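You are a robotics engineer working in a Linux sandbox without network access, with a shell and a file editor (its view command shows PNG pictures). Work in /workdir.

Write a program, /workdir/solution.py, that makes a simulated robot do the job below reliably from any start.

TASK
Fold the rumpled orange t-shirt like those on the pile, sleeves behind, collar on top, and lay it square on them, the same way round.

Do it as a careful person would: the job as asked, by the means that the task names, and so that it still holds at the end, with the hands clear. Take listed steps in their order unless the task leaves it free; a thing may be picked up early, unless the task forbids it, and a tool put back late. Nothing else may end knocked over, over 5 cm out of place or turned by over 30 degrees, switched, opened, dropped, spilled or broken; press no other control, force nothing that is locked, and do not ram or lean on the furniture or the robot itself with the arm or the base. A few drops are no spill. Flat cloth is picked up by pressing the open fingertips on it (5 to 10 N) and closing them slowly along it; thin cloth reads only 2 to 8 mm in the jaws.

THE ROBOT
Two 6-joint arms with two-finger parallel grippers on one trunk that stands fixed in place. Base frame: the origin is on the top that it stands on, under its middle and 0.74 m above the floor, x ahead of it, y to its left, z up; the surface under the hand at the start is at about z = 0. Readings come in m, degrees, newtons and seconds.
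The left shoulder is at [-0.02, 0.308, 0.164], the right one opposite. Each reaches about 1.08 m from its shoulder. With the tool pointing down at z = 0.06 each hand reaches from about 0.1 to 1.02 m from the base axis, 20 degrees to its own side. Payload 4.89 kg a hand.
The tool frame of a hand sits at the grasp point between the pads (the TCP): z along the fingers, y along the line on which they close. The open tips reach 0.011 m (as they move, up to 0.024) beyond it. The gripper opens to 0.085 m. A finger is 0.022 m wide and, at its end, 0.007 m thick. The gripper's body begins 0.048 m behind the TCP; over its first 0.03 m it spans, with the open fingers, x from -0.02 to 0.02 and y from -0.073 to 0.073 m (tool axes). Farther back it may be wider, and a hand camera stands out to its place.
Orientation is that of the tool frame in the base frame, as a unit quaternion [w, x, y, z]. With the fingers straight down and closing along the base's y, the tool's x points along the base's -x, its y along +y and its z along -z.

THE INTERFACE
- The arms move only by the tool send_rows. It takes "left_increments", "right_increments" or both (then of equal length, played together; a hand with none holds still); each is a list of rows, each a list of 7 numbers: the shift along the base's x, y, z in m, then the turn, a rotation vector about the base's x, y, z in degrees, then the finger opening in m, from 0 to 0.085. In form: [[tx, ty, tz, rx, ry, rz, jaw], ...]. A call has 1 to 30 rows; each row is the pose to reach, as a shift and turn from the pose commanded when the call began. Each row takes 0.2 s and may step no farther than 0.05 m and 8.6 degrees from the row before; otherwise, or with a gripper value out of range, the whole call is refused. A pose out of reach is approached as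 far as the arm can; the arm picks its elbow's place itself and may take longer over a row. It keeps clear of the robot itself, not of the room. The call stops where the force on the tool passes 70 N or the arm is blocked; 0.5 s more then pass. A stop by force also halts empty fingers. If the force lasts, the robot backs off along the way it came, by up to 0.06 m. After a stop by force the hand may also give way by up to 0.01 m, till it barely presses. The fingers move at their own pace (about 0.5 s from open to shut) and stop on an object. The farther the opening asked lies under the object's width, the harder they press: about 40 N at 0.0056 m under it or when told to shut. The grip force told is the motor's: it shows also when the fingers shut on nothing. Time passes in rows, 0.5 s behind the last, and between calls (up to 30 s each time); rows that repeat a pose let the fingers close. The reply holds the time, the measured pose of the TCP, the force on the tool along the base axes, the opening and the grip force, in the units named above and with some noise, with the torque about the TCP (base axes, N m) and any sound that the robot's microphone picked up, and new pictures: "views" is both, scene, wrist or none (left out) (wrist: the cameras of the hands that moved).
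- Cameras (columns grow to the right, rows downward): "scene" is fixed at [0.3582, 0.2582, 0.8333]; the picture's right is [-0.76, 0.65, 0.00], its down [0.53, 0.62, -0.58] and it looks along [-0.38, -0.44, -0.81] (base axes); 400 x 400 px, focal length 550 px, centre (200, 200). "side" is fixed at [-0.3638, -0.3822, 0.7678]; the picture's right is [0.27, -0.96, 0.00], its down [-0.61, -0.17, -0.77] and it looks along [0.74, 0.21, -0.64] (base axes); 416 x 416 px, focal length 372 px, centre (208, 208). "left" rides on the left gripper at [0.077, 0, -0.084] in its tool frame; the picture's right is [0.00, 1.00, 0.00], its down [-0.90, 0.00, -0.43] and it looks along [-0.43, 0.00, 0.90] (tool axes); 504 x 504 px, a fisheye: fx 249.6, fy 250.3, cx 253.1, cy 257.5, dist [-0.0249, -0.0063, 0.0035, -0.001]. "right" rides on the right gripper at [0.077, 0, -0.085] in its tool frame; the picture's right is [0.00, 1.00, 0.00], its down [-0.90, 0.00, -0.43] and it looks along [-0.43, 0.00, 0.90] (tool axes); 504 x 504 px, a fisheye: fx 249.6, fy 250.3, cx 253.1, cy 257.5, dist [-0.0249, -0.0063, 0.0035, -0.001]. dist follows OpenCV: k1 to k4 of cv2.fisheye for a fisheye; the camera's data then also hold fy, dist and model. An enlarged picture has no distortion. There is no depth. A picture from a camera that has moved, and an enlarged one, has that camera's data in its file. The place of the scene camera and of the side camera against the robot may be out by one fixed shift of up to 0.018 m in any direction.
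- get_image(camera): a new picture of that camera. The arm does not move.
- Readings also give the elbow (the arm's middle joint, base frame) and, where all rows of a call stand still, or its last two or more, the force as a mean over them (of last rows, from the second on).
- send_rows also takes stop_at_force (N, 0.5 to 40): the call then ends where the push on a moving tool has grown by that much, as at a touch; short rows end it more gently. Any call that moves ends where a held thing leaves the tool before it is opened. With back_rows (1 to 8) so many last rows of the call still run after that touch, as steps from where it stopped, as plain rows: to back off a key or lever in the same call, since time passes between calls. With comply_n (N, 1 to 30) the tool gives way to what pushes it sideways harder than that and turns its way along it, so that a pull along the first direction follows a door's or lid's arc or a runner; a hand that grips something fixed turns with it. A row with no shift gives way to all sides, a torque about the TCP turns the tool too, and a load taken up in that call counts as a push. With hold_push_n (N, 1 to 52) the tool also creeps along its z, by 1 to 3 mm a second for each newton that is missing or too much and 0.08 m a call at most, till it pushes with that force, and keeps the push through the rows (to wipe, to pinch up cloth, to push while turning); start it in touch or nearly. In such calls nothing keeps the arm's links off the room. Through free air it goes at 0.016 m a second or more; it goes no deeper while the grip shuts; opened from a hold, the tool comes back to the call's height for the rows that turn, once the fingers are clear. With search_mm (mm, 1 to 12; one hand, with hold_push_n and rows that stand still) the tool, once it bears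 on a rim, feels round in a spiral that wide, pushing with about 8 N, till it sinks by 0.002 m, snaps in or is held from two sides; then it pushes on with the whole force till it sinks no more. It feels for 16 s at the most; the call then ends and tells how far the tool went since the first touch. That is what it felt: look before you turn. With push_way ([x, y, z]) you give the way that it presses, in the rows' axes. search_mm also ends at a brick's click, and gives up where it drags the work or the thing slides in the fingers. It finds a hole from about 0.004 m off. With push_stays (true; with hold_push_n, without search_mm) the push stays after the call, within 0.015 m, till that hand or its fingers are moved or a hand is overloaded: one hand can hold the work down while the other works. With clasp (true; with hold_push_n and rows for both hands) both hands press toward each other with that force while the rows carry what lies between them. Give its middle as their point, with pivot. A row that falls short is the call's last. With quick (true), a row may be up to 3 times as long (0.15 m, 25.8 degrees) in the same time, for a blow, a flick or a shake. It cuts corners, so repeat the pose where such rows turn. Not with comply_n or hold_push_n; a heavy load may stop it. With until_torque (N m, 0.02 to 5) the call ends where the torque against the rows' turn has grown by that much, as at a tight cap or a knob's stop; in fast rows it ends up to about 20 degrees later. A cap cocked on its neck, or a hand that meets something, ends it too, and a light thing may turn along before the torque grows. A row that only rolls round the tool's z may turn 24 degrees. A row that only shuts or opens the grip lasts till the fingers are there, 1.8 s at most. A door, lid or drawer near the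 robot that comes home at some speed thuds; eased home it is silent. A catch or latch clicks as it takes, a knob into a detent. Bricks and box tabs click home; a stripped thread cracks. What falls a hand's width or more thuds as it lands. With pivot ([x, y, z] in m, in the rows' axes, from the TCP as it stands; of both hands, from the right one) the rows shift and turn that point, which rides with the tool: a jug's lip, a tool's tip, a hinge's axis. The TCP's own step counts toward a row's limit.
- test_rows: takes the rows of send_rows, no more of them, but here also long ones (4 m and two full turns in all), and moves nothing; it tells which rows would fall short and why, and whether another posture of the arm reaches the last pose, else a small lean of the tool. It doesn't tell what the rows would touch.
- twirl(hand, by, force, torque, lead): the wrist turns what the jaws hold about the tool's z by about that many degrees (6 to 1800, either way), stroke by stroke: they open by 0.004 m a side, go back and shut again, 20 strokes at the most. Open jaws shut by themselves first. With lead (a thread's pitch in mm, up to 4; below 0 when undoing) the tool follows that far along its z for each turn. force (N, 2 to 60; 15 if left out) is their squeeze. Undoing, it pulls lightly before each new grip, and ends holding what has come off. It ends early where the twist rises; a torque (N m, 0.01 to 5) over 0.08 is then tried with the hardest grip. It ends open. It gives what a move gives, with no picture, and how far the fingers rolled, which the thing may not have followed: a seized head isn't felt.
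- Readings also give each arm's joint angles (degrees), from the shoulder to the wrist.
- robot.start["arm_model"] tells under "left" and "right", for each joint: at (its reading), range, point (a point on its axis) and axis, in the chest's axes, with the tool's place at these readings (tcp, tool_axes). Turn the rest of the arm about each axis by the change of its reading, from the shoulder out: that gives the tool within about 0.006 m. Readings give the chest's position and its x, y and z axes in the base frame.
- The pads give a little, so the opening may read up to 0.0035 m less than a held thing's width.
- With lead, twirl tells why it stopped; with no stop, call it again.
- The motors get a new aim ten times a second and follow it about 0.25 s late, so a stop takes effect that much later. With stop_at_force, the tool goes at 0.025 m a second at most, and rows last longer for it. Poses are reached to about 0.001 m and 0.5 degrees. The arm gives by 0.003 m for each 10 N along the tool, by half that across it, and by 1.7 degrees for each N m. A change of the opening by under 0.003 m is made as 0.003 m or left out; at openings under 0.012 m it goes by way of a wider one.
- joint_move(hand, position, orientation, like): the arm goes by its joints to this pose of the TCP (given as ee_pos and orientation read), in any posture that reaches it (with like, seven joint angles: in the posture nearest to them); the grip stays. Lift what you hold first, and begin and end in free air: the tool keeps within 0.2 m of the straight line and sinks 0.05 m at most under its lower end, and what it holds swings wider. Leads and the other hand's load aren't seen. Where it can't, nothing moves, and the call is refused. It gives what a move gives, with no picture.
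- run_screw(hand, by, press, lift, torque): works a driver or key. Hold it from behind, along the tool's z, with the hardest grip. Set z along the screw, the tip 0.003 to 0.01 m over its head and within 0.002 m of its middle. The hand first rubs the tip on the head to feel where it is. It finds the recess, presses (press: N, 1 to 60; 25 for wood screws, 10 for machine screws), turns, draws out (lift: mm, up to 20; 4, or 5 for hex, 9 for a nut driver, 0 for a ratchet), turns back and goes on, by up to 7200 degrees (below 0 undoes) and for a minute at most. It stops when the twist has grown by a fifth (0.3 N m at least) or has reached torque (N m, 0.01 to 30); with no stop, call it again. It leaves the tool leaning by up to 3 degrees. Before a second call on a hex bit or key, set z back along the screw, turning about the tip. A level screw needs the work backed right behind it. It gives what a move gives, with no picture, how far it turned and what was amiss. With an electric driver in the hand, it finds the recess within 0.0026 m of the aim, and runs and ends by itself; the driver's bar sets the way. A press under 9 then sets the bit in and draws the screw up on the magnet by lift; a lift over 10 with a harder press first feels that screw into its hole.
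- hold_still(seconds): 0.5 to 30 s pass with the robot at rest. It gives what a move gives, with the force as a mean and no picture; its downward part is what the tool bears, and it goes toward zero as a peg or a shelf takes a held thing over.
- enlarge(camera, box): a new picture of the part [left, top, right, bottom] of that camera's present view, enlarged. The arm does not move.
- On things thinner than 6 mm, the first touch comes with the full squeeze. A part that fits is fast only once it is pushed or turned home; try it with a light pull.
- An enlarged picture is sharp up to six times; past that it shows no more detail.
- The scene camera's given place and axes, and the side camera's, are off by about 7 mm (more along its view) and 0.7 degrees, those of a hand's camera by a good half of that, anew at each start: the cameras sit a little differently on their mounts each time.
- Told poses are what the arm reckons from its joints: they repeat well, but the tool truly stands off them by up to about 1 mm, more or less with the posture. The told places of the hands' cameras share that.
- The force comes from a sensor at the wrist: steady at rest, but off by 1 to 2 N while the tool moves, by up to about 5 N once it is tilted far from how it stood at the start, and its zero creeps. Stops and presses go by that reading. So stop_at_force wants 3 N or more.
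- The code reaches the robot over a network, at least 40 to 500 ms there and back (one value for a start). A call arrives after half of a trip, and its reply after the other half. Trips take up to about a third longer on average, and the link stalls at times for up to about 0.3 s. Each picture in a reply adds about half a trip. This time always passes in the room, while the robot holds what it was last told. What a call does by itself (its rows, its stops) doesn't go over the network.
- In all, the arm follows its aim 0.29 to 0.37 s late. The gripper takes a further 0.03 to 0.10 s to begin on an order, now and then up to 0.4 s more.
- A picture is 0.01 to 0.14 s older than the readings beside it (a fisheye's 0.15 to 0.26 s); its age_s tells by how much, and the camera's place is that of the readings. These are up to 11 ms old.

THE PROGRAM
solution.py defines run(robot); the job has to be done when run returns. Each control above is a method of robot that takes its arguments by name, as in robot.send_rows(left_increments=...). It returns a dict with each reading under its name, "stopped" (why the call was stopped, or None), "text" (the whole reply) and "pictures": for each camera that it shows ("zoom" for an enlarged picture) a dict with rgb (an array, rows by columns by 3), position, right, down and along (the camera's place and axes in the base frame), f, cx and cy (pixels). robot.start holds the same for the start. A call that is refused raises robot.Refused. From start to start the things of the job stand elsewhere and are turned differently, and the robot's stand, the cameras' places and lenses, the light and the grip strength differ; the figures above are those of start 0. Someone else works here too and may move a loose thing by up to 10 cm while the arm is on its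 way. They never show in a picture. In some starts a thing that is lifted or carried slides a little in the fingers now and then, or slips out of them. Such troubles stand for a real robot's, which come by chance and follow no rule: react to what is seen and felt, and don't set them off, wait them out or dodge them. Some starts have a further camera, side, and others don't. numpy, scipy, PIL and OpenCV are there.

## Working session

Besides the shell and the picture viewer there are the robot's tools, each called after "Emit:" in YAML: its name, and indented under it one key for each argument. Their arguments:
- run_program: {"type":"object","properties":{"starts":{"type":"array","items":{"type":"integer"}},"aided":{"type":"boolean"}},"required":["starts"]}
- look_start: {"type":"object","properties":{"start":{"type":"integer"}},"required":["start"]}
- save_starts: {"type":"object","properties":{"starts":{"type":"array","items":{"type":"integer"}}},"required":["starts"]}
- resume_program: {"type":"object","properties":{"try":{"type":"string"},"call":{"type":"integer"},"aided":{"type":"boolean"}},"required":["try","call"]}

Start 0 reads:
t: 0.0
left_ee_pos: [0.4729, -0.0403, 0.2955]
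left_orientation: [0.0, 0.001, 1.0, 0.0]
left_ft_force: [0.0, 0.0, 0.0]
left_torque: [0.0, 0.0, 0.0]
left_width: 0.0852
left_finger_force: 0.0
left_joint angles: [35.6, 15.5, 0.0, 79.8, 95.3, 90.0, 35.5]
left_elbow: [0.1478, 0.3481, 0.574]
right_ee_pos: [0.5122, -0.5687, 0.3105]
right_orientation: [0.001, 0.001, 1.0, 0.0]
right_ft_force: [0.0, 0.0, 0.0]
right_torque: [0.0, 0.0, 0.0]
right_width: 0.0852
right_finger_force: 0.0
right_joint angles: [-34.5, -4.6, 0.0, 99.8, 95.3, 90.0, -34.5]
right_elbow: [0.0359, -0.3949, 0.5879]
chest position: [0.0003, -0.0, 0.1639]
chest axes: [[1.0, -0.0004, 0.0], [0.0004, 1.0, 0.0], [0.0, 0.0, 1.0]]
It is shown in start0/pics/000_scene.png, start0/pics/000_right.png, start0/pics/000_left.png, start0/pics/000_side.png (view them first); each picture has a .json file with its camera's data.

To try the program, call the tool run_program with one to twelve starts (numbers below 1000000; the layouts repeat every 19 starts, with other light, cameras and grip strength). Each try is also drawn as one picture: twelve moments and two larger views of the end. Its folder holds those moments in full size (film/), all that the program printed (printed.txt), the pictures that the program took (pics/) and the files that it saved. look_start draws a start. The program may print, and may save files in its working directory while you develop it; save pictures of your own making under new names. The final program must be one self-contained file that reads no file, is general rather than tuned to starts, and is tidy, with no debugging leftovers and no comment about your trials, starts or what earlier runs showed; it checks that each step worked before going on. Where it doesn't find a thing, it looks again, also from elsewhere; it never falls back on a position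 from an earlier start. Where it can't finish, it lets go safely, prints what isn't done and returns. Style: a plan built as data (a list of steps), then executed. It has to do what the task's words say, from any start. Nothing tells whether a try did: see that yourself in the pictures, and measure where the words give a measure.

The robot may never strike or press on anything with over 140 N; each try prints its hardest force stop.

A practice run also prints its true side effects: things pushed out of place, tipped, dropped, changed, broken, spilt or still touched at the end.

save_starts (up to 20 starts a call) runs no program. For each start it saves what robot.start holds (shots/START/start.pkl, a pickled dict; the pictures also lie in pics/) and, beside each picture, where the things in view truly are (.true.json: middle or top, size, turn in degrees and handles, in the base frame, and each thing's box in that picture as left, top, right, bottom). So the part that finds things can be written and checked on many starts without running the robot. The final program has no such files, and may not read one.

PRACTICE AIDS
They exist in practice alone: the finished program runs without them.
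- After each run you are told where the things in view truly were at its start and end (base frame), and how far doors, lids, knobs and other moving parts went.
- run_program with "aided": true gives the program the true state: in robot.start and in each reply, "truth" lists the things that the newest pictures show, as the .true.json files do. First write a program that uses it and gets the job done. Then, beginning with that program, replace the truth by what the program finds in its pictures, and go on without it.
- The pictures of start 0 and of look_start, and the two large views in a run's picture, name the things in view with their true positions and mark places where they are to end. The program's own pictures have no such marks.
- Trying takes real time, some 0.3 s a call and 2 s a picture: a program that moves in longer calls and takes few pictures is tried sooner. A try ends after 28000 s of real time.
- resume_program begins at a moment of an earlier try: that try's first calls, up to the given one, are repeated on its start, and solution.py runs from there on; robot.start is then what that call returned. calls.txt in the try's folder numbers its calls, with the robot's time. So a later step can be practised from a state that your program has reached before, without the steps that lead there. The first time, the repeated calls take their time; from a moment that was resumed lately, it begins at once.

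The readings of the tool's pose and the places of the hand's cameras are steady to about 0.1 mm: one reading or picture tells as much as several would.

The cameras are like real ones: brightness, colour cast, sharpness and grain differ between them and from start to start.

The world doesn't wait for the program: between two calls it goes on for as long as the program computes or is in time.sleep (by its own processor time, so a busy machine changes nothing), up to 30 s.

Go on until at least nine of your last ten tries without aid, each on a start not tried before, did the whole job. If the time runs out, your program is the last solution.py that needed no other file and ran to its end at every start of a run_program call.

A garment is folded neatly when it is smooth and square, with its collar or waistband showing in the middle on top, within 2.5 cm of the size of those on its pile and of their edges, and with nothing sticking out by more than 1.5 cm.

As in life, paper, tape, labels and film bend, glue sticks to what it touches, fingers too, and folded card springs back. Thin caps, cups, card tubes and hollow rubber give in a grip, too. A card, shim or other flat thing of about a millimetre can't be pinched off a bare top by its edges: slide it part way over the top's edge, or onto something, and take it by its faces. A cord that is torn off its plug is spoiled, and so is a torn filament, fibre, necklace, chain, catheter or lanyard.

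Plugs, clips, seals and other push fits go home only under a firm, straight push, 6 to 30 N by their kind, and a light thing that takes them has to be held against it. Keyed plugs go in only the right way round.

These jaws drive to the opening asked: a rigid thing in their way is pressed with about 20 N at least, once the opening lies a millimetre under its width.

```bash
cd /workdir; ls -laR . | head -50; for f in start0/pics/*.json; do echo $f; cat $f; echo; done; nproc; free -g; python3 -V; pip list 2>/dev/null | head -80
```

```text
.:
total 16
drwxr-xr-x  4 agent agent 4096 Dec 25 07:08 .
drwxr-xr-x 22 root  root  4096 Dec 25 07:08 ..
drwxr-xr-x  2 agent agent 4096 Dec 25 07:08 pics
drwxr-xr-x  3 agent agent 4096 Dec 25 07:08 start0

./pics:
total 8
drwxr-xr-x 2 agent agent 4096 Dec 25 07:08 .
drwxr-xr-x 4 agent agent 4096 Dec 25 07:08 ..

./start0:
total 12
drwxr-xr-x 3 agent agent 4096 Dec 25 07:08 .
drwxr-xr-x 4 agent agent 4096 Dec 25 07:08 ..
drwxr-xr-x 2 agent agent 4096 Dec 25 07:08 pics

./start0/pics:
total 1032
drwxr-xr-x 2 agent agent   4096 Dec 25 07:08 .
drwxr-xr-x 3 agent agent   4096 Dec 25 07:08 ..
-rw-r--r-- 1 agent agent    271 Jan  1  1970 000_left.json
-rw-r--r-- 1 agent agent 271351 Jan  1  1970 000_left.png
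-rw-r--r-- 1 agent agent    273 Jan  1  1970 000_right.json
-rw-r--r-- 1 agent agent 235376 Jan  1  1970 000_right.png
-rw-r--r-- 1 agent agent    196 Jan  1  1970 000_scene.json
-rw-r--r-- 1 agent agent 248735 Jan  1  1970 000_scene.png
-rw-r--r-- 1 agent agent    199 Jan  1  1970 000_side.json
-rw-r--r-- 1 agent agent 269788 Jan  1  1970 000_side.png
start0/pics/000_left.json
{"position": [0.3969, -0.0399, 0.3814], "right": [0.0022, 1.0, 0.0013], "down": [0.903, -0.0025, 0.4298], "along": [0.4298, 0.0002, -0.903], "f": 249.6, "cx": 253.1, "cy": 257.5, "fy": 250.3, "dist": [-0.0249, -0.0063, 0.0035, -0.001], "model": "fisheye", "age_s": 0.223}
start0/pics/000_right.json
{"position": [0.4352, -0.5686, 0.3934], "right": [0.0024, 1.0, -0.0004], "down": [0.9022, -0.002, 0.4313], "along": [0.4313, -0.0015, -0.9022], "f": 249.6, "cx": 253.1, "cy": 257.5, "fy": 250.3, "dist": [-0.0249, -0.0063, 0.0035, -0.001], "model": "fisheye", "age_s": 0.25}
start0/pics/000_scene.json
{"position": [0.3582, 0.2582, 0.8333], "right": [-0.7589, 0.6512, 0.0], "down": [0.5288, 0.6163, -0.5835], "along": [-0.38, -0.4428, -0.8121], "f": 549.5, "cx": 200.0, "cy": 200.0, "age_s": 0.024}
start0/pics/000_side.json
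{"position": [-0.3638, -0.3822, 0.7678], "right": [0.2693, -0.9631, 0.0], "down": [-0.6127, -0.1713, -0.7715], "along": [0.743, 0.2078, -0.6362], "f": 372.0, "cx": 208.0, "cy": 208.0, "age_s": 0.035}
2
               total        used        free      shared  buff/cache   available
Mem:               3           0           3           0           0           3
Swap:              0           0           0
Python 3.13.15
```

View /workdir/start0/pics/000_scene.png

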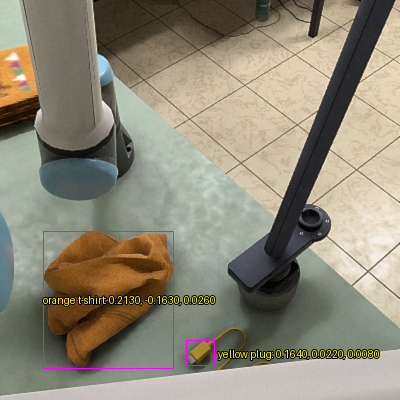

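View /workdir/start0/pics/000_side.png

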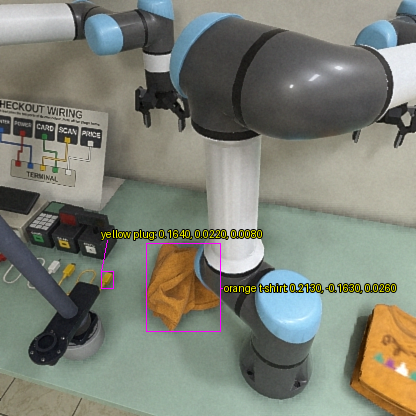

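View /workdir/start0/pics/000_left.png

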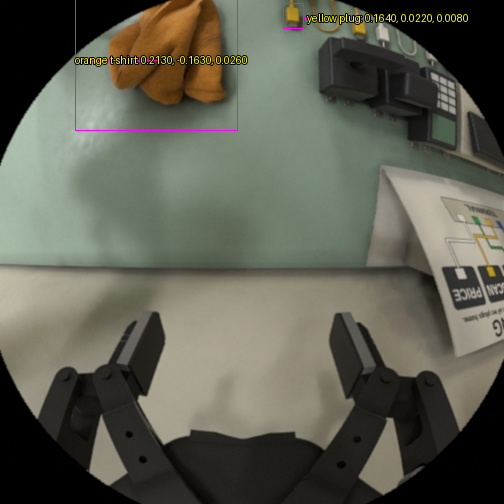

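View /workdir/start0/pics/000_right.png

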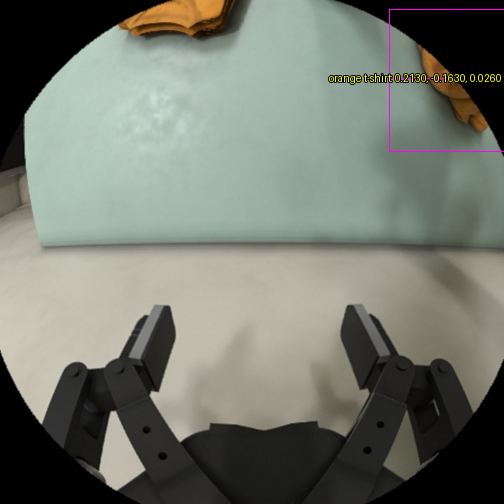

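Emit:
save_starts:
  starts: [0,1,2,3,4,5,6,7,8,9,10,11,12,13,14,15,16,17,18]

```text
shots/0: start.pkl, pics/000_scene.true.json, pics/000_right.true.json, pics/000_left.true.json, pics/000_side.true.json
shots/1: start.pkl, pics/000_scene.true.json, pics/000_right.true.json, pics/000_left.true.json, pics/000_side.true.json
shots/2: start.pkl, pics/000_scene.true.json, pics/000_right.true.json, pics/000_left.true.json, pics/000_side.true.json
shots/3: start.pkl, pics/000_scene.true.json, pics/000_right.true.json, pics/000_left.true.json, pics/000_side.true.json
shots/4: start.pkl, pics/000_scene.true.json, pics/000_right.true.json, pics/000_left.true.json, pics/000_side.true.json
shots/5: start.pkl, pics/000_scene.true.json, pics/000_right.true.json, pics/000_left.true.json, pics/000_side.true.json
shots/6: start.pkl, pics/000_scene.true.json, pics/000_right.true.json, pics/000_left.true.json, pics/000_side.true.json
shots/7: start.pkl, pics/000_scene.true.json, pics/000_right.true.json, pics/000_left.true.json, pics/000_side.true.json
shots/8: start.pkl, pics/000_scene.true.json, pics/000_right.true.json, pics/000_left.true.json, pics/000_side.true.json
shots/9: start.pkl, pics/000_scene.true.json, pics/000_right.true.json, pics/000_left.true.json, pics/000_side.true.json
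shots/10: start.pkl, pics/000_scene.true.json, pics/000_right.true.json, pics/000_left.true.json, pics/000_side.true.json
shots/11: start.pkl, pics/000_scene.true.json, pics/000_right.true.json, pics/000_left.true.json, pics/000_side.true.json
shots/12: start.pkl, pics/000_scene.true.json, pics/000_right.true.json, pics/000_left.true.json, pics/000_side.true.json
shots/13: start.pkl, pics/000_scene.true.json, pics/000_right.true.json, pics/000_left.true.json, pics/000_side.true.json
shots/14: start.pkl, pics/000_scene.true.json, pics/000_right.true.json, pics/000_left.true.json, pics/000_side.true.json
shots/15: start.pkl, pics/000_scene.true.json, pics/000_right.true.json, pics/000_left.true.json, pics/000_side.true.json
shots/16: start.pkl, pics/000_scene.true.json, pics/000_right.true.json, pics/000_left.true.json, pics/000_side.true.json
shots/17: start.pkl, pics/000_scene.true.json, pics/000_right.true.json, pics/000_left.true.json, pics/000_side.true.json
shots/18: start.pkl, pics/000_scene.true.json, pics/000_right.true.json, pics/000_left.true.json, pics/000_side.true.json
```

```bash
cd /workdir; python3 -c "
import numpy, scipy, cv2, PIL; print(numpy.__version__, scipy.__version__, cv2.__version__, PIL.__version__)
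import pkgutil; print([m.name for m in pkgutil.iter_modules() if 'site-packages' in getattr(m.module_finder,'path','')])"; which gcc cc g++; ls shots shots/0 shots/0/*
```

```text
2.3.5 1.16.1 4.12.0 12.3.0
['OpenGL', 'PIL', 'absl', 'etils', 'fsspec', 'glfw', 'importlib_resources', 'mujoco', 'numpy', 'scipy', 'typing_extensions', 'zipp']
shots/0/start.pkl

shots:
0
1
10
11
12
13
14
15
16
17
18
2
3
4
5
6
7
8
9

shots/0:
pics
start.pkl

shots/0/pics:
000_left.json
000_left.png
000_left.true.json
000_right.json
000_right.png
000_right.true.json
000_scene.json
000_scene.png
000_scene.true.json
000_side.json
000_side.png
000_side.true.jsonwhich: no gcc in (/usr/local/sbin:/usr/local/bin:/usr/sbin:/usr/bin:/sbin:/bin)
which: no cc in (/usr/local/sbin:/usr/local/bin:/usr/sbin:/usr/bin:/sbin:/bin)
which: no g++ in (/usr/local/sbin:/usr/local/bin:/usr/sbin:/usr/bin:/sbin:/bin)
```

```bash
cd /workdir; python3 -c "
import pickle, json, numpy as np
d=pickle.load(open('shots/0/start.pkl','rb'))
for k,v in d.items():
    if k=='pictures':
        for c,p in v.items(): print(c,{a:(b if a!='rgb' else b.shape) for a,b in p.items()})
    else: print(k, repr(v))
for i in range(19):
    d=pickle.load(open(f'shots/{i}/start.pkl','rb'))
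    print('---',i,d['left_ee_pos'],d['right_ee_pos'],d['chest position'], d['pictures']['scene']['position'], d['pictures'].get('side',{}).get('position'))
    seen={}
    for c in d['pictures']:
        t=json.load(open(f'shots/{i}/pics/000_{c}.true.json'))
        if i==0: print(c,t)
"

```

```text
stopped None
text 't: 0.0\nleft_ee_pos: [0.4729, -0.0403, 0.2955]\nleft_orientation: [0.0, 0.001, 1.0, 0.0]\nleft_ft_force: [0.0, 0.0, 0.0]\nleft_torque: [0.0, 0.0, 0.0]\nleft_width: 0.0852\nleft_finger_force: 0.0\nleft_joint angles: [35.6, 15.5, 0.0, 79.8, 95.3, 90.0, 35.5]\nleft_elbow: [0.1478, 0.3481, 0.574]\nright_ee_pos: [0.5122, -0.5687, 0.3105]\nright_orientation: [0.001, 0.001, 1.0, 0.0]\nright_ft_force: [0.0, 0.0, 0.0]\nright_torque: [0.0, 0.0, 0.0]\nright_width: 0.0852\nright_finger_force: 0.0\nright_joint angles: [-34.5, -4.6, 0.0, 99.8, 95.3, 90.0, -34.5]\nright_elbow: [0.0359, -0.3949, 0.5879]\nchest position: [0.0003, -0.0, 0.1639]\nchest axes: [[1.0, -0.0004, 0.0], [0.0004, 1.0, 0.0], [0.0, 0.0, 1.0]]'
t 0.0
left_ee_pos [0.4729, -0.0403, 0.2955]
left_orientation [0.0, 0.001, 1.0, 0.0]
left_ft_force [0.0, 0.0, 0.0]
left_torque [0.0, 0.0, 0.0]
left_width 0.0852
left_finger_force 0.0
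left_joint angles [35.6, 15.5, 0.0, 79.8, 95.3, 90.0, 35.5]
left_elbow [0.1478, 0.3481, 0.574]
right_ee_pos [0.5122, -0.5687, 0.3105]
right_orientation [0.001, 0.001, 1.0, 0.0]
right_ft_force [0.0, 0.0, 0.0]
right_torque [0.0, 0.0, 0.0]
right_width 0.0852
right_finger_force 0.0
right_joint angles [-34.5, -4.6, 0.0, 99.8, 95.3, 90.0, -34.5]
right_elbow [0.0359, -0.3949, 0.5879]
chest position [0.0003, -0.0, 0.1639]
chest axes [[1.0, -0.0004, 0.0], [0.0004, 1.0, 0.0], [0.0, 0.0, 1.0]]
scene {'position': array([0.3582, 0.2582, 0.8333]), 'right': array([-0.7589,  0.6512,  0.    ]), 'down': array([ 0.5288,  0.6163, -0.5835]), 'along': array([-0.38  , -0.4428, -0.8121]), 'f': 549.5, 'cx': 200.0, 'cy': 200.0, 'age_s': 0.024, 'rgb': (400, 400, 3)}
right {'position': array([ 0.4352, -0.5686,  0.3934]), 'right': array([ 2.4e-03,  1.0e+00, -4.0e-04]), 'down': array([ 0.9022, -0.002 ,  0.4313]), 'along': array([ 0.4313, -0.0015, -0.9022]), 'f': 249.6, 'cx': 253.1, 'cy': 257.5, 'fy': 250.3, 'dist': array([-0.0249, -0.0063,  0.0035, -0.001 ]), 'model': 'fisheye', 'age_s': 0.25, 'rgb': (504, 504, 3)}
left {'position': array([ 0.3969, -0.0399,  0.3814]), 'right': array([0.0022, 1.    , 0.0013]), 'down': array([ 0.903 , -0.0025,  0.4298]), 'along': array([ 4.298e-01,  2.000e-04, -9.030e-01]), 'f': 249.6, 'cx': 253.1, 'cy': 257.5, 'fy': 250.3, 'dist': array([-0.0249, -0.0063,  0.0035, -0.001 ]), 'model': 'fisheye', 'age_s': 0.223, 'rgb': (504, 504, 3)}
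side {'position': array([-0.3638, -0.3822,  0.7678]), 'right': array([ 0.2693, -0.9631,  0.    ]), 'down': array([-0.6127, -0.1713, -0.7715]), 'along': array([ 0.743 ,  0.2078, -0.6362]), 'f': 372.0, 'cx': 208.0, 'cy': 208.0, 'age_s': 0.035, 'rgb': (416, 416, 3)}
arm_model {'left': {'at': [35.58, 15.45, 0.0, 79.83, 95.28, 90.04, 35.54], 'range': [[-170.0, 170.0], [-95.0, 112.0], [0.0, 0.0], [2.0, 164.0], [-66.0, 273.0], [-170.0, 170.0], [-175.0, 175.0]], 'point': [[0.06, 0.42, 0.0], [-0.0203, 0.3078, 0.0], [-0.0203, 0.3078, 0.0], [0.148, 0.3484, 0.4097], [0.4655, 0.1213, 0.3736], [0.3916, 0.018, 0.3736], [0.4729, -0.0401, 0.2736]], 'axis': [[0.0, 0.0, -1.0], [0.5819, 0.8133, 0.0], [0.0, 0.0, 0.0], [0.5819, 0.8133, 0.0], [-0.5819, -0.8133, 0.0], [0.8133, -0.5819, -0.0001], [-0.0003, -0.0006, 1.0]], 'slides': [False, False, False, False, False, False, False], 'tcp': [0.473, -0.04, 0.1315], 'tool_axes': [[-1.0, 0.0007, -0.0003], [0.0007, 1.0, 0.0006], [0.0003, 0.0006, -1.0]]}, 'right': {'at': [-34.53, -4.6, 0.0, 99.77, 95.28, 89.97, -34.49], 'range': [[-170.0, 170.0], [-95.0, 112.0], [0.0, 0.0], [2.0, 164.0], [-66.0, 273.0], [-170.0, 170.0], [-175.0, 175.0]], 'point': [[0.06, -0.42, 0.0], [0.1382, -0.3063, 0.0], [0.1382, -0.3063, 0.0], [0.0359, -0.3949, 0.4237], [0.3575, -0.6162, 0.3884], [0.4295, -0.5116, 0.3884], [0.5121, -0.5683, 0.2886]], 'axis': [[0.0, 0.0, 1.0], [0.5669, 0.8238, 0.0], [0.0, 0.0, 0.0], [0.5669, 0.8238, 0.0], [-0.5669, -0.8238, 0.0], [-0.8238, 0.5669, -0.002], [0.0019, -0.0006, -1.0]], 'slides': [False, False, False, False, False, False, False], 'tcp': [0.5123, -0.5684, 0.1465], 'tool_axes': [[-1.0, 0.0008, -0.0019], [0.0008, 1.0, -0.0006], [0.0019, -0.0006, -1.0]]}}
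--- 0 [0.4729, -0.0403, 0.2955] [0.5122, -0.5687, 0.3105] [0.0003, -0.0, 0.1639] [0.3582 0.2582 0.8333] [-0.3638 -0.3822  0.7678]
scene {'time_s': 0.0, 'things': [{'name': 'orange t-shirt', 'centre': [0.213, -0.163, 0.026], 'corners': [[0.163, -0.269, 0.005], [0.283, -0.236, 0.031], [0.316, -0.076, 0.008], [0.109, -0.115, 0.008]], 'top_z': 0.073, 'own_corners': [[0.222, -0.146, 0.001], [0.16, -0.173, 0.001], [0.122, -0.189, 0.005], [0.295, -0.107, 0.001]], 'lies_open': 0.24, 'neck': [0.099, -0.148, 0.001], 'box': [43, 231, 173, 368]}, {'name': 'yellow plug', 'centre': [0.164, 0.022, 0.008], 'size': [0.018, 0.016, 0.05], 'yaw': -90.0, 'tilt': 90, 'foot_top_z': [0.0, 0.016], 'box': [186, 340, 214, 365]}]}
right {'time_s': 0.0, 'things': [{'name': 'orange t-shirt', 'centre': [0.213, -0.163, 0.026], 'corners': [[0.163, -0.269, 0.005], [0.283, -0.236, 0.031], [0.316, -0.076, 0.008], [0.109, -0.115, 0.008]], 'top_z': 0.073, 'own_corners': [[0.222, -0.146, 0.001], [0.16, -0.173, 0.001], [0.122, -0.189, 0.005], [0.295, -0.107, 0.001]], 'lies_open': 0.24, 'neck': [0.099, -0.148, 0.001], 'box': [389, 9, 511, 151]}, {'name': 'yellow plug', 'centre': [0.164, 0.022, 0.008], 'size': [0.018, 0.016, 0.05], 'yaw': -90.0, 'tilt': 90, 'foot_top_z': [0.0, 0.016]}]}
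left {'time_s': 0.0, 'things': [{'name': 'orange t-shirt', 'centre': [0.213, -0.163, 0.026], 'corners': [[0.163, -0.269, 0.005], [0.283, -0.236, 0.031], [0.316, -0.076, 0.008], [0.109, -0.115, 0.008]], 'top_z': 0.073, 'own_corners': [[0.222, -0.146, 0.001], [0.16, -0.173, 0.001], [0.122, -0.189, 0.005], [0.295, -0.107, 0.001]], 'lies_open': 0.24, 'neck': [0.099, -0.148, 0.001], 'box': [75, -15, 237, 130]}, {'name': 'yellow plug', 'centre': [0.164, 0.022, 0.008], 'size': [0.018, 0.016, 0.05], 'yaw': -90.0, 'tilt': 90, 'foot_top_z': [0.0, 0.016], 'box': [283, 3, 303, 28]}]}
side {'time_s': 0.0, 'things': [{'name': 'orange t-shirt', 'centre': [0.213, -0.163, 0.026], 'corners': [[0.163, -0.269, 0.005], [0.283, -0.236, 0.031], [0.316, -0.076, 0.008], [0.109, -0.115, 0.008]], 'top_z': 0.073, 'own_corners': [[0.222, -0.146, 0.001], [0.16, -0.173, 0.001], [0.122, -0.189, 0.005], [0.295, -0.107, 0.001]], 'lies_open': 0.24, 'neck': [0.099, -0.148, 0.001], 'box': [146, 243, 220, 331]}, {'name': 'yellow plug', 'centre': [0.164, 0.022, 0.008], 'size': [0.018, 0.016, 0.05], 'yaw': -90.0, 'tilt': 90, 'foot_top_z': [0.0, 0.016], 'box': [101, 271, 113, 288]}]}
--- 1 [0.3853, -0.0515, 0.3013] [0.3975, -0.5213, 0.2747] [0.0, 0.0, 0.1641] [0.3253 0.1986 0.8307] [-0.3055 -0.5102  0.7527]
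--- 2 [0.3848, -0.0543, 0.3068] [0.5336, -0.556, 0.2734] [0.0002, -0.0, 0.164] [ 0.2784 -0.9947  0.6307] [-0.3945 -0.5711  0.6303]
--- 3 [0.3875, -0.0306, 0.3334] [0.4301, -0.4999, 0.3275] [0.0, -0.0, 0.1641] [-0.422  -0.1629  0.6167] [0.3042 0.3906 0.6148]
--- 4 [0.468, -0.0774, 0.2648] [0.3931, -0.4802, 0.303] [0.0, 0.0001, 0.164] [0.4007 0.2551 0.7926] [ 0.4366 -0.7319  0.7815]
--- 5 [0.3851, -0.0524, 0.3543] [0.3666, -0.4824, 0.3224] [-0.0001, -0.0, 0.1639] [0.3636 0.4232 0.5771] [-0.3909 -0.5567  0.5765]
--- 6 [0.4727, -0.0434, 0.297] [0.4378, -0.5625, 0.3267] [0.0001, 0.0003, 0.1639] [-0.8586 -0.9237  1.1266] [0.4621 0.6317 0.888 ]
--- 7 [0.4719, -0.055, 0.2799] [0.3951, -0.5481, 0.2782] [-0.0, -0.0, 0.1639] [-0.3685 -0.4787  0.7223] [0.2519 0.3229 0.7639]
--- 8 [0.3871, -0.0316, 0.3449] [0.5377, -0.5833, 0.3108] [0.0002, 0.0001, 0.1639] [0.1166 0.2238 0.8577] [-0.447  -0.4864  0.6143]
--- 9 [0.3877, -0.0257, 0.34] [0.4546, -0.4808, 0.3313] [-0.0001, 0.0001, 0.1639] [-0.4423 -0.2303  0.5762] [-1.097  -0.2201  0.9418]
--- 10 [0.4669, -0.0866, 0.3336] [0.4997, -0.635, 0.2668] [0.0001, 0.0002, 0.1641] [-0.2877 -0.3329  0.875 ] [0.4087 0.204  0.873 ]
--- 11 [0.3873, -0.0362, 0.3623] [0.4452, -0.5106, 0.2914] [-0.0, -0.0001, 0.164] [-0.4233 -0.3779  0.654 ] [0.3308 0.4029 0.6527]
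--- 12 [0.4745, -0.0035, 0.2838] [0.4182, -0.4536, 0.359] [-0.0001, -0.0, 0.1642] [-0.3725 -0.3862  0.686 ] [ 0.3946 -0.8229  0.6786]
--- 13 [0.4748, 0.0001, 0.2718] [0.4648, -0.5037, 0.2749] [-0.0001, 0.0, 0.1639] [0.2319 0.3366 0.7317] [-0.317  -0.4698  0.7332]
--- 14 [0.4745, -0.0211, 0.2621] [0.3445, -0.5225, 0.2882] [-0.0, -0.0001, 0.164] [-0.3557 -0.5199  0.6809] [-0.9011 -0.7745  1.1283]
--- 15 [0.558, -0.0592, 0.3188] [0.4749, -0.6257, 0.3012] [-0.0001, -0.0001, 0.1641] [-0.3846 -0.6314  0.6567] [0.4328 0.1887 0.9069]
--- 16 [0.3841, -0.0555, 0.3071] [0.4958, -0.6049, 0.27] [0.0001, -0.0, 0.1641] [0.1285 0.2983 0.7819] [0.0612 0.6555 1.4605]
--- 17 [0.5601, -0.0338, 0.307] [0.3743, -0.5533, 0.2627] [-0.0, -0.0001, 0.164] [0.1454 0.2453 0.8463] [-1.0273 -1.2262  1.5382]
--- 18 [0.4685, -0.0783, 0.3602] [0.4239, -0.6145, 0.3461] [-0.0001, 0.0001, 0.1639] [-0.3816 -0.5556  0.7082] [-0.9301 -0.7932  1.1611]
```

```bash
cd /workdir; mkdir -p v; cat > mont.py <<'E'
import sys,cv2,numpy as np
def mont(ims,cols,size=None,labels=None):
    out=[]
    for i,im in enumerate(ims):
        if isinstance(im,str): im=cv2.imread(im)
        if im is None: im=np.zeros((100,100,3),np.uint8)
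        if size:
            s=min(size[0]/im.shape[1],size[1]/im.shape[0]); im=cv2.resize(im,None,fx=s,fy=s,interpolation=cv2.INTER_AREA if s<1 else cv2.INTER_CUBIC)
            b=np.zeros((size[1],size[0],3),np.uint8); b[:im.shape[0],:im.shape[1]]=im[:size[1],:size[0]]; im=b
        if labels: cv2.putText(im,str(labels[i]),(4,16),0,0.5,(0,0,0),3);cv2.putText(im,str(labels[i]),(4,16),0,0.5,(0,255,255),1)
        out.append(im)
    while len(out)%cols: out.append(np.zeros_like(out[0]))
    return np.vstack([np.hstack(out[i:i+cols]) for i in range(0,len(out),cols)])
if __name__=='__main__':
    o,cols,s=sys.argv[1],int(sys.argv[2]),int(sys.argv[3]); fs=sys.argv[4:]
    cv2.imwrite(o,mont(fs,cols,(s,s),[f.split('/')[-1][:-4] for f in fs]))
E
python3 -c "
from mont import *
for k,r in enumerate([range(1,7),range(7,13),range(13,19)]):
    ims=[];l=[]
    for c in ['scene','side','left','right']:
        for i in r: ims.append(f'shots/{i}/pics/000_{c}.png'); l.append(f'{i} {c}')
    cv2.imwrite(f'v/s{k}.png',mont(ims,6,(320,320),l))
"
```

```text
(no output)
```

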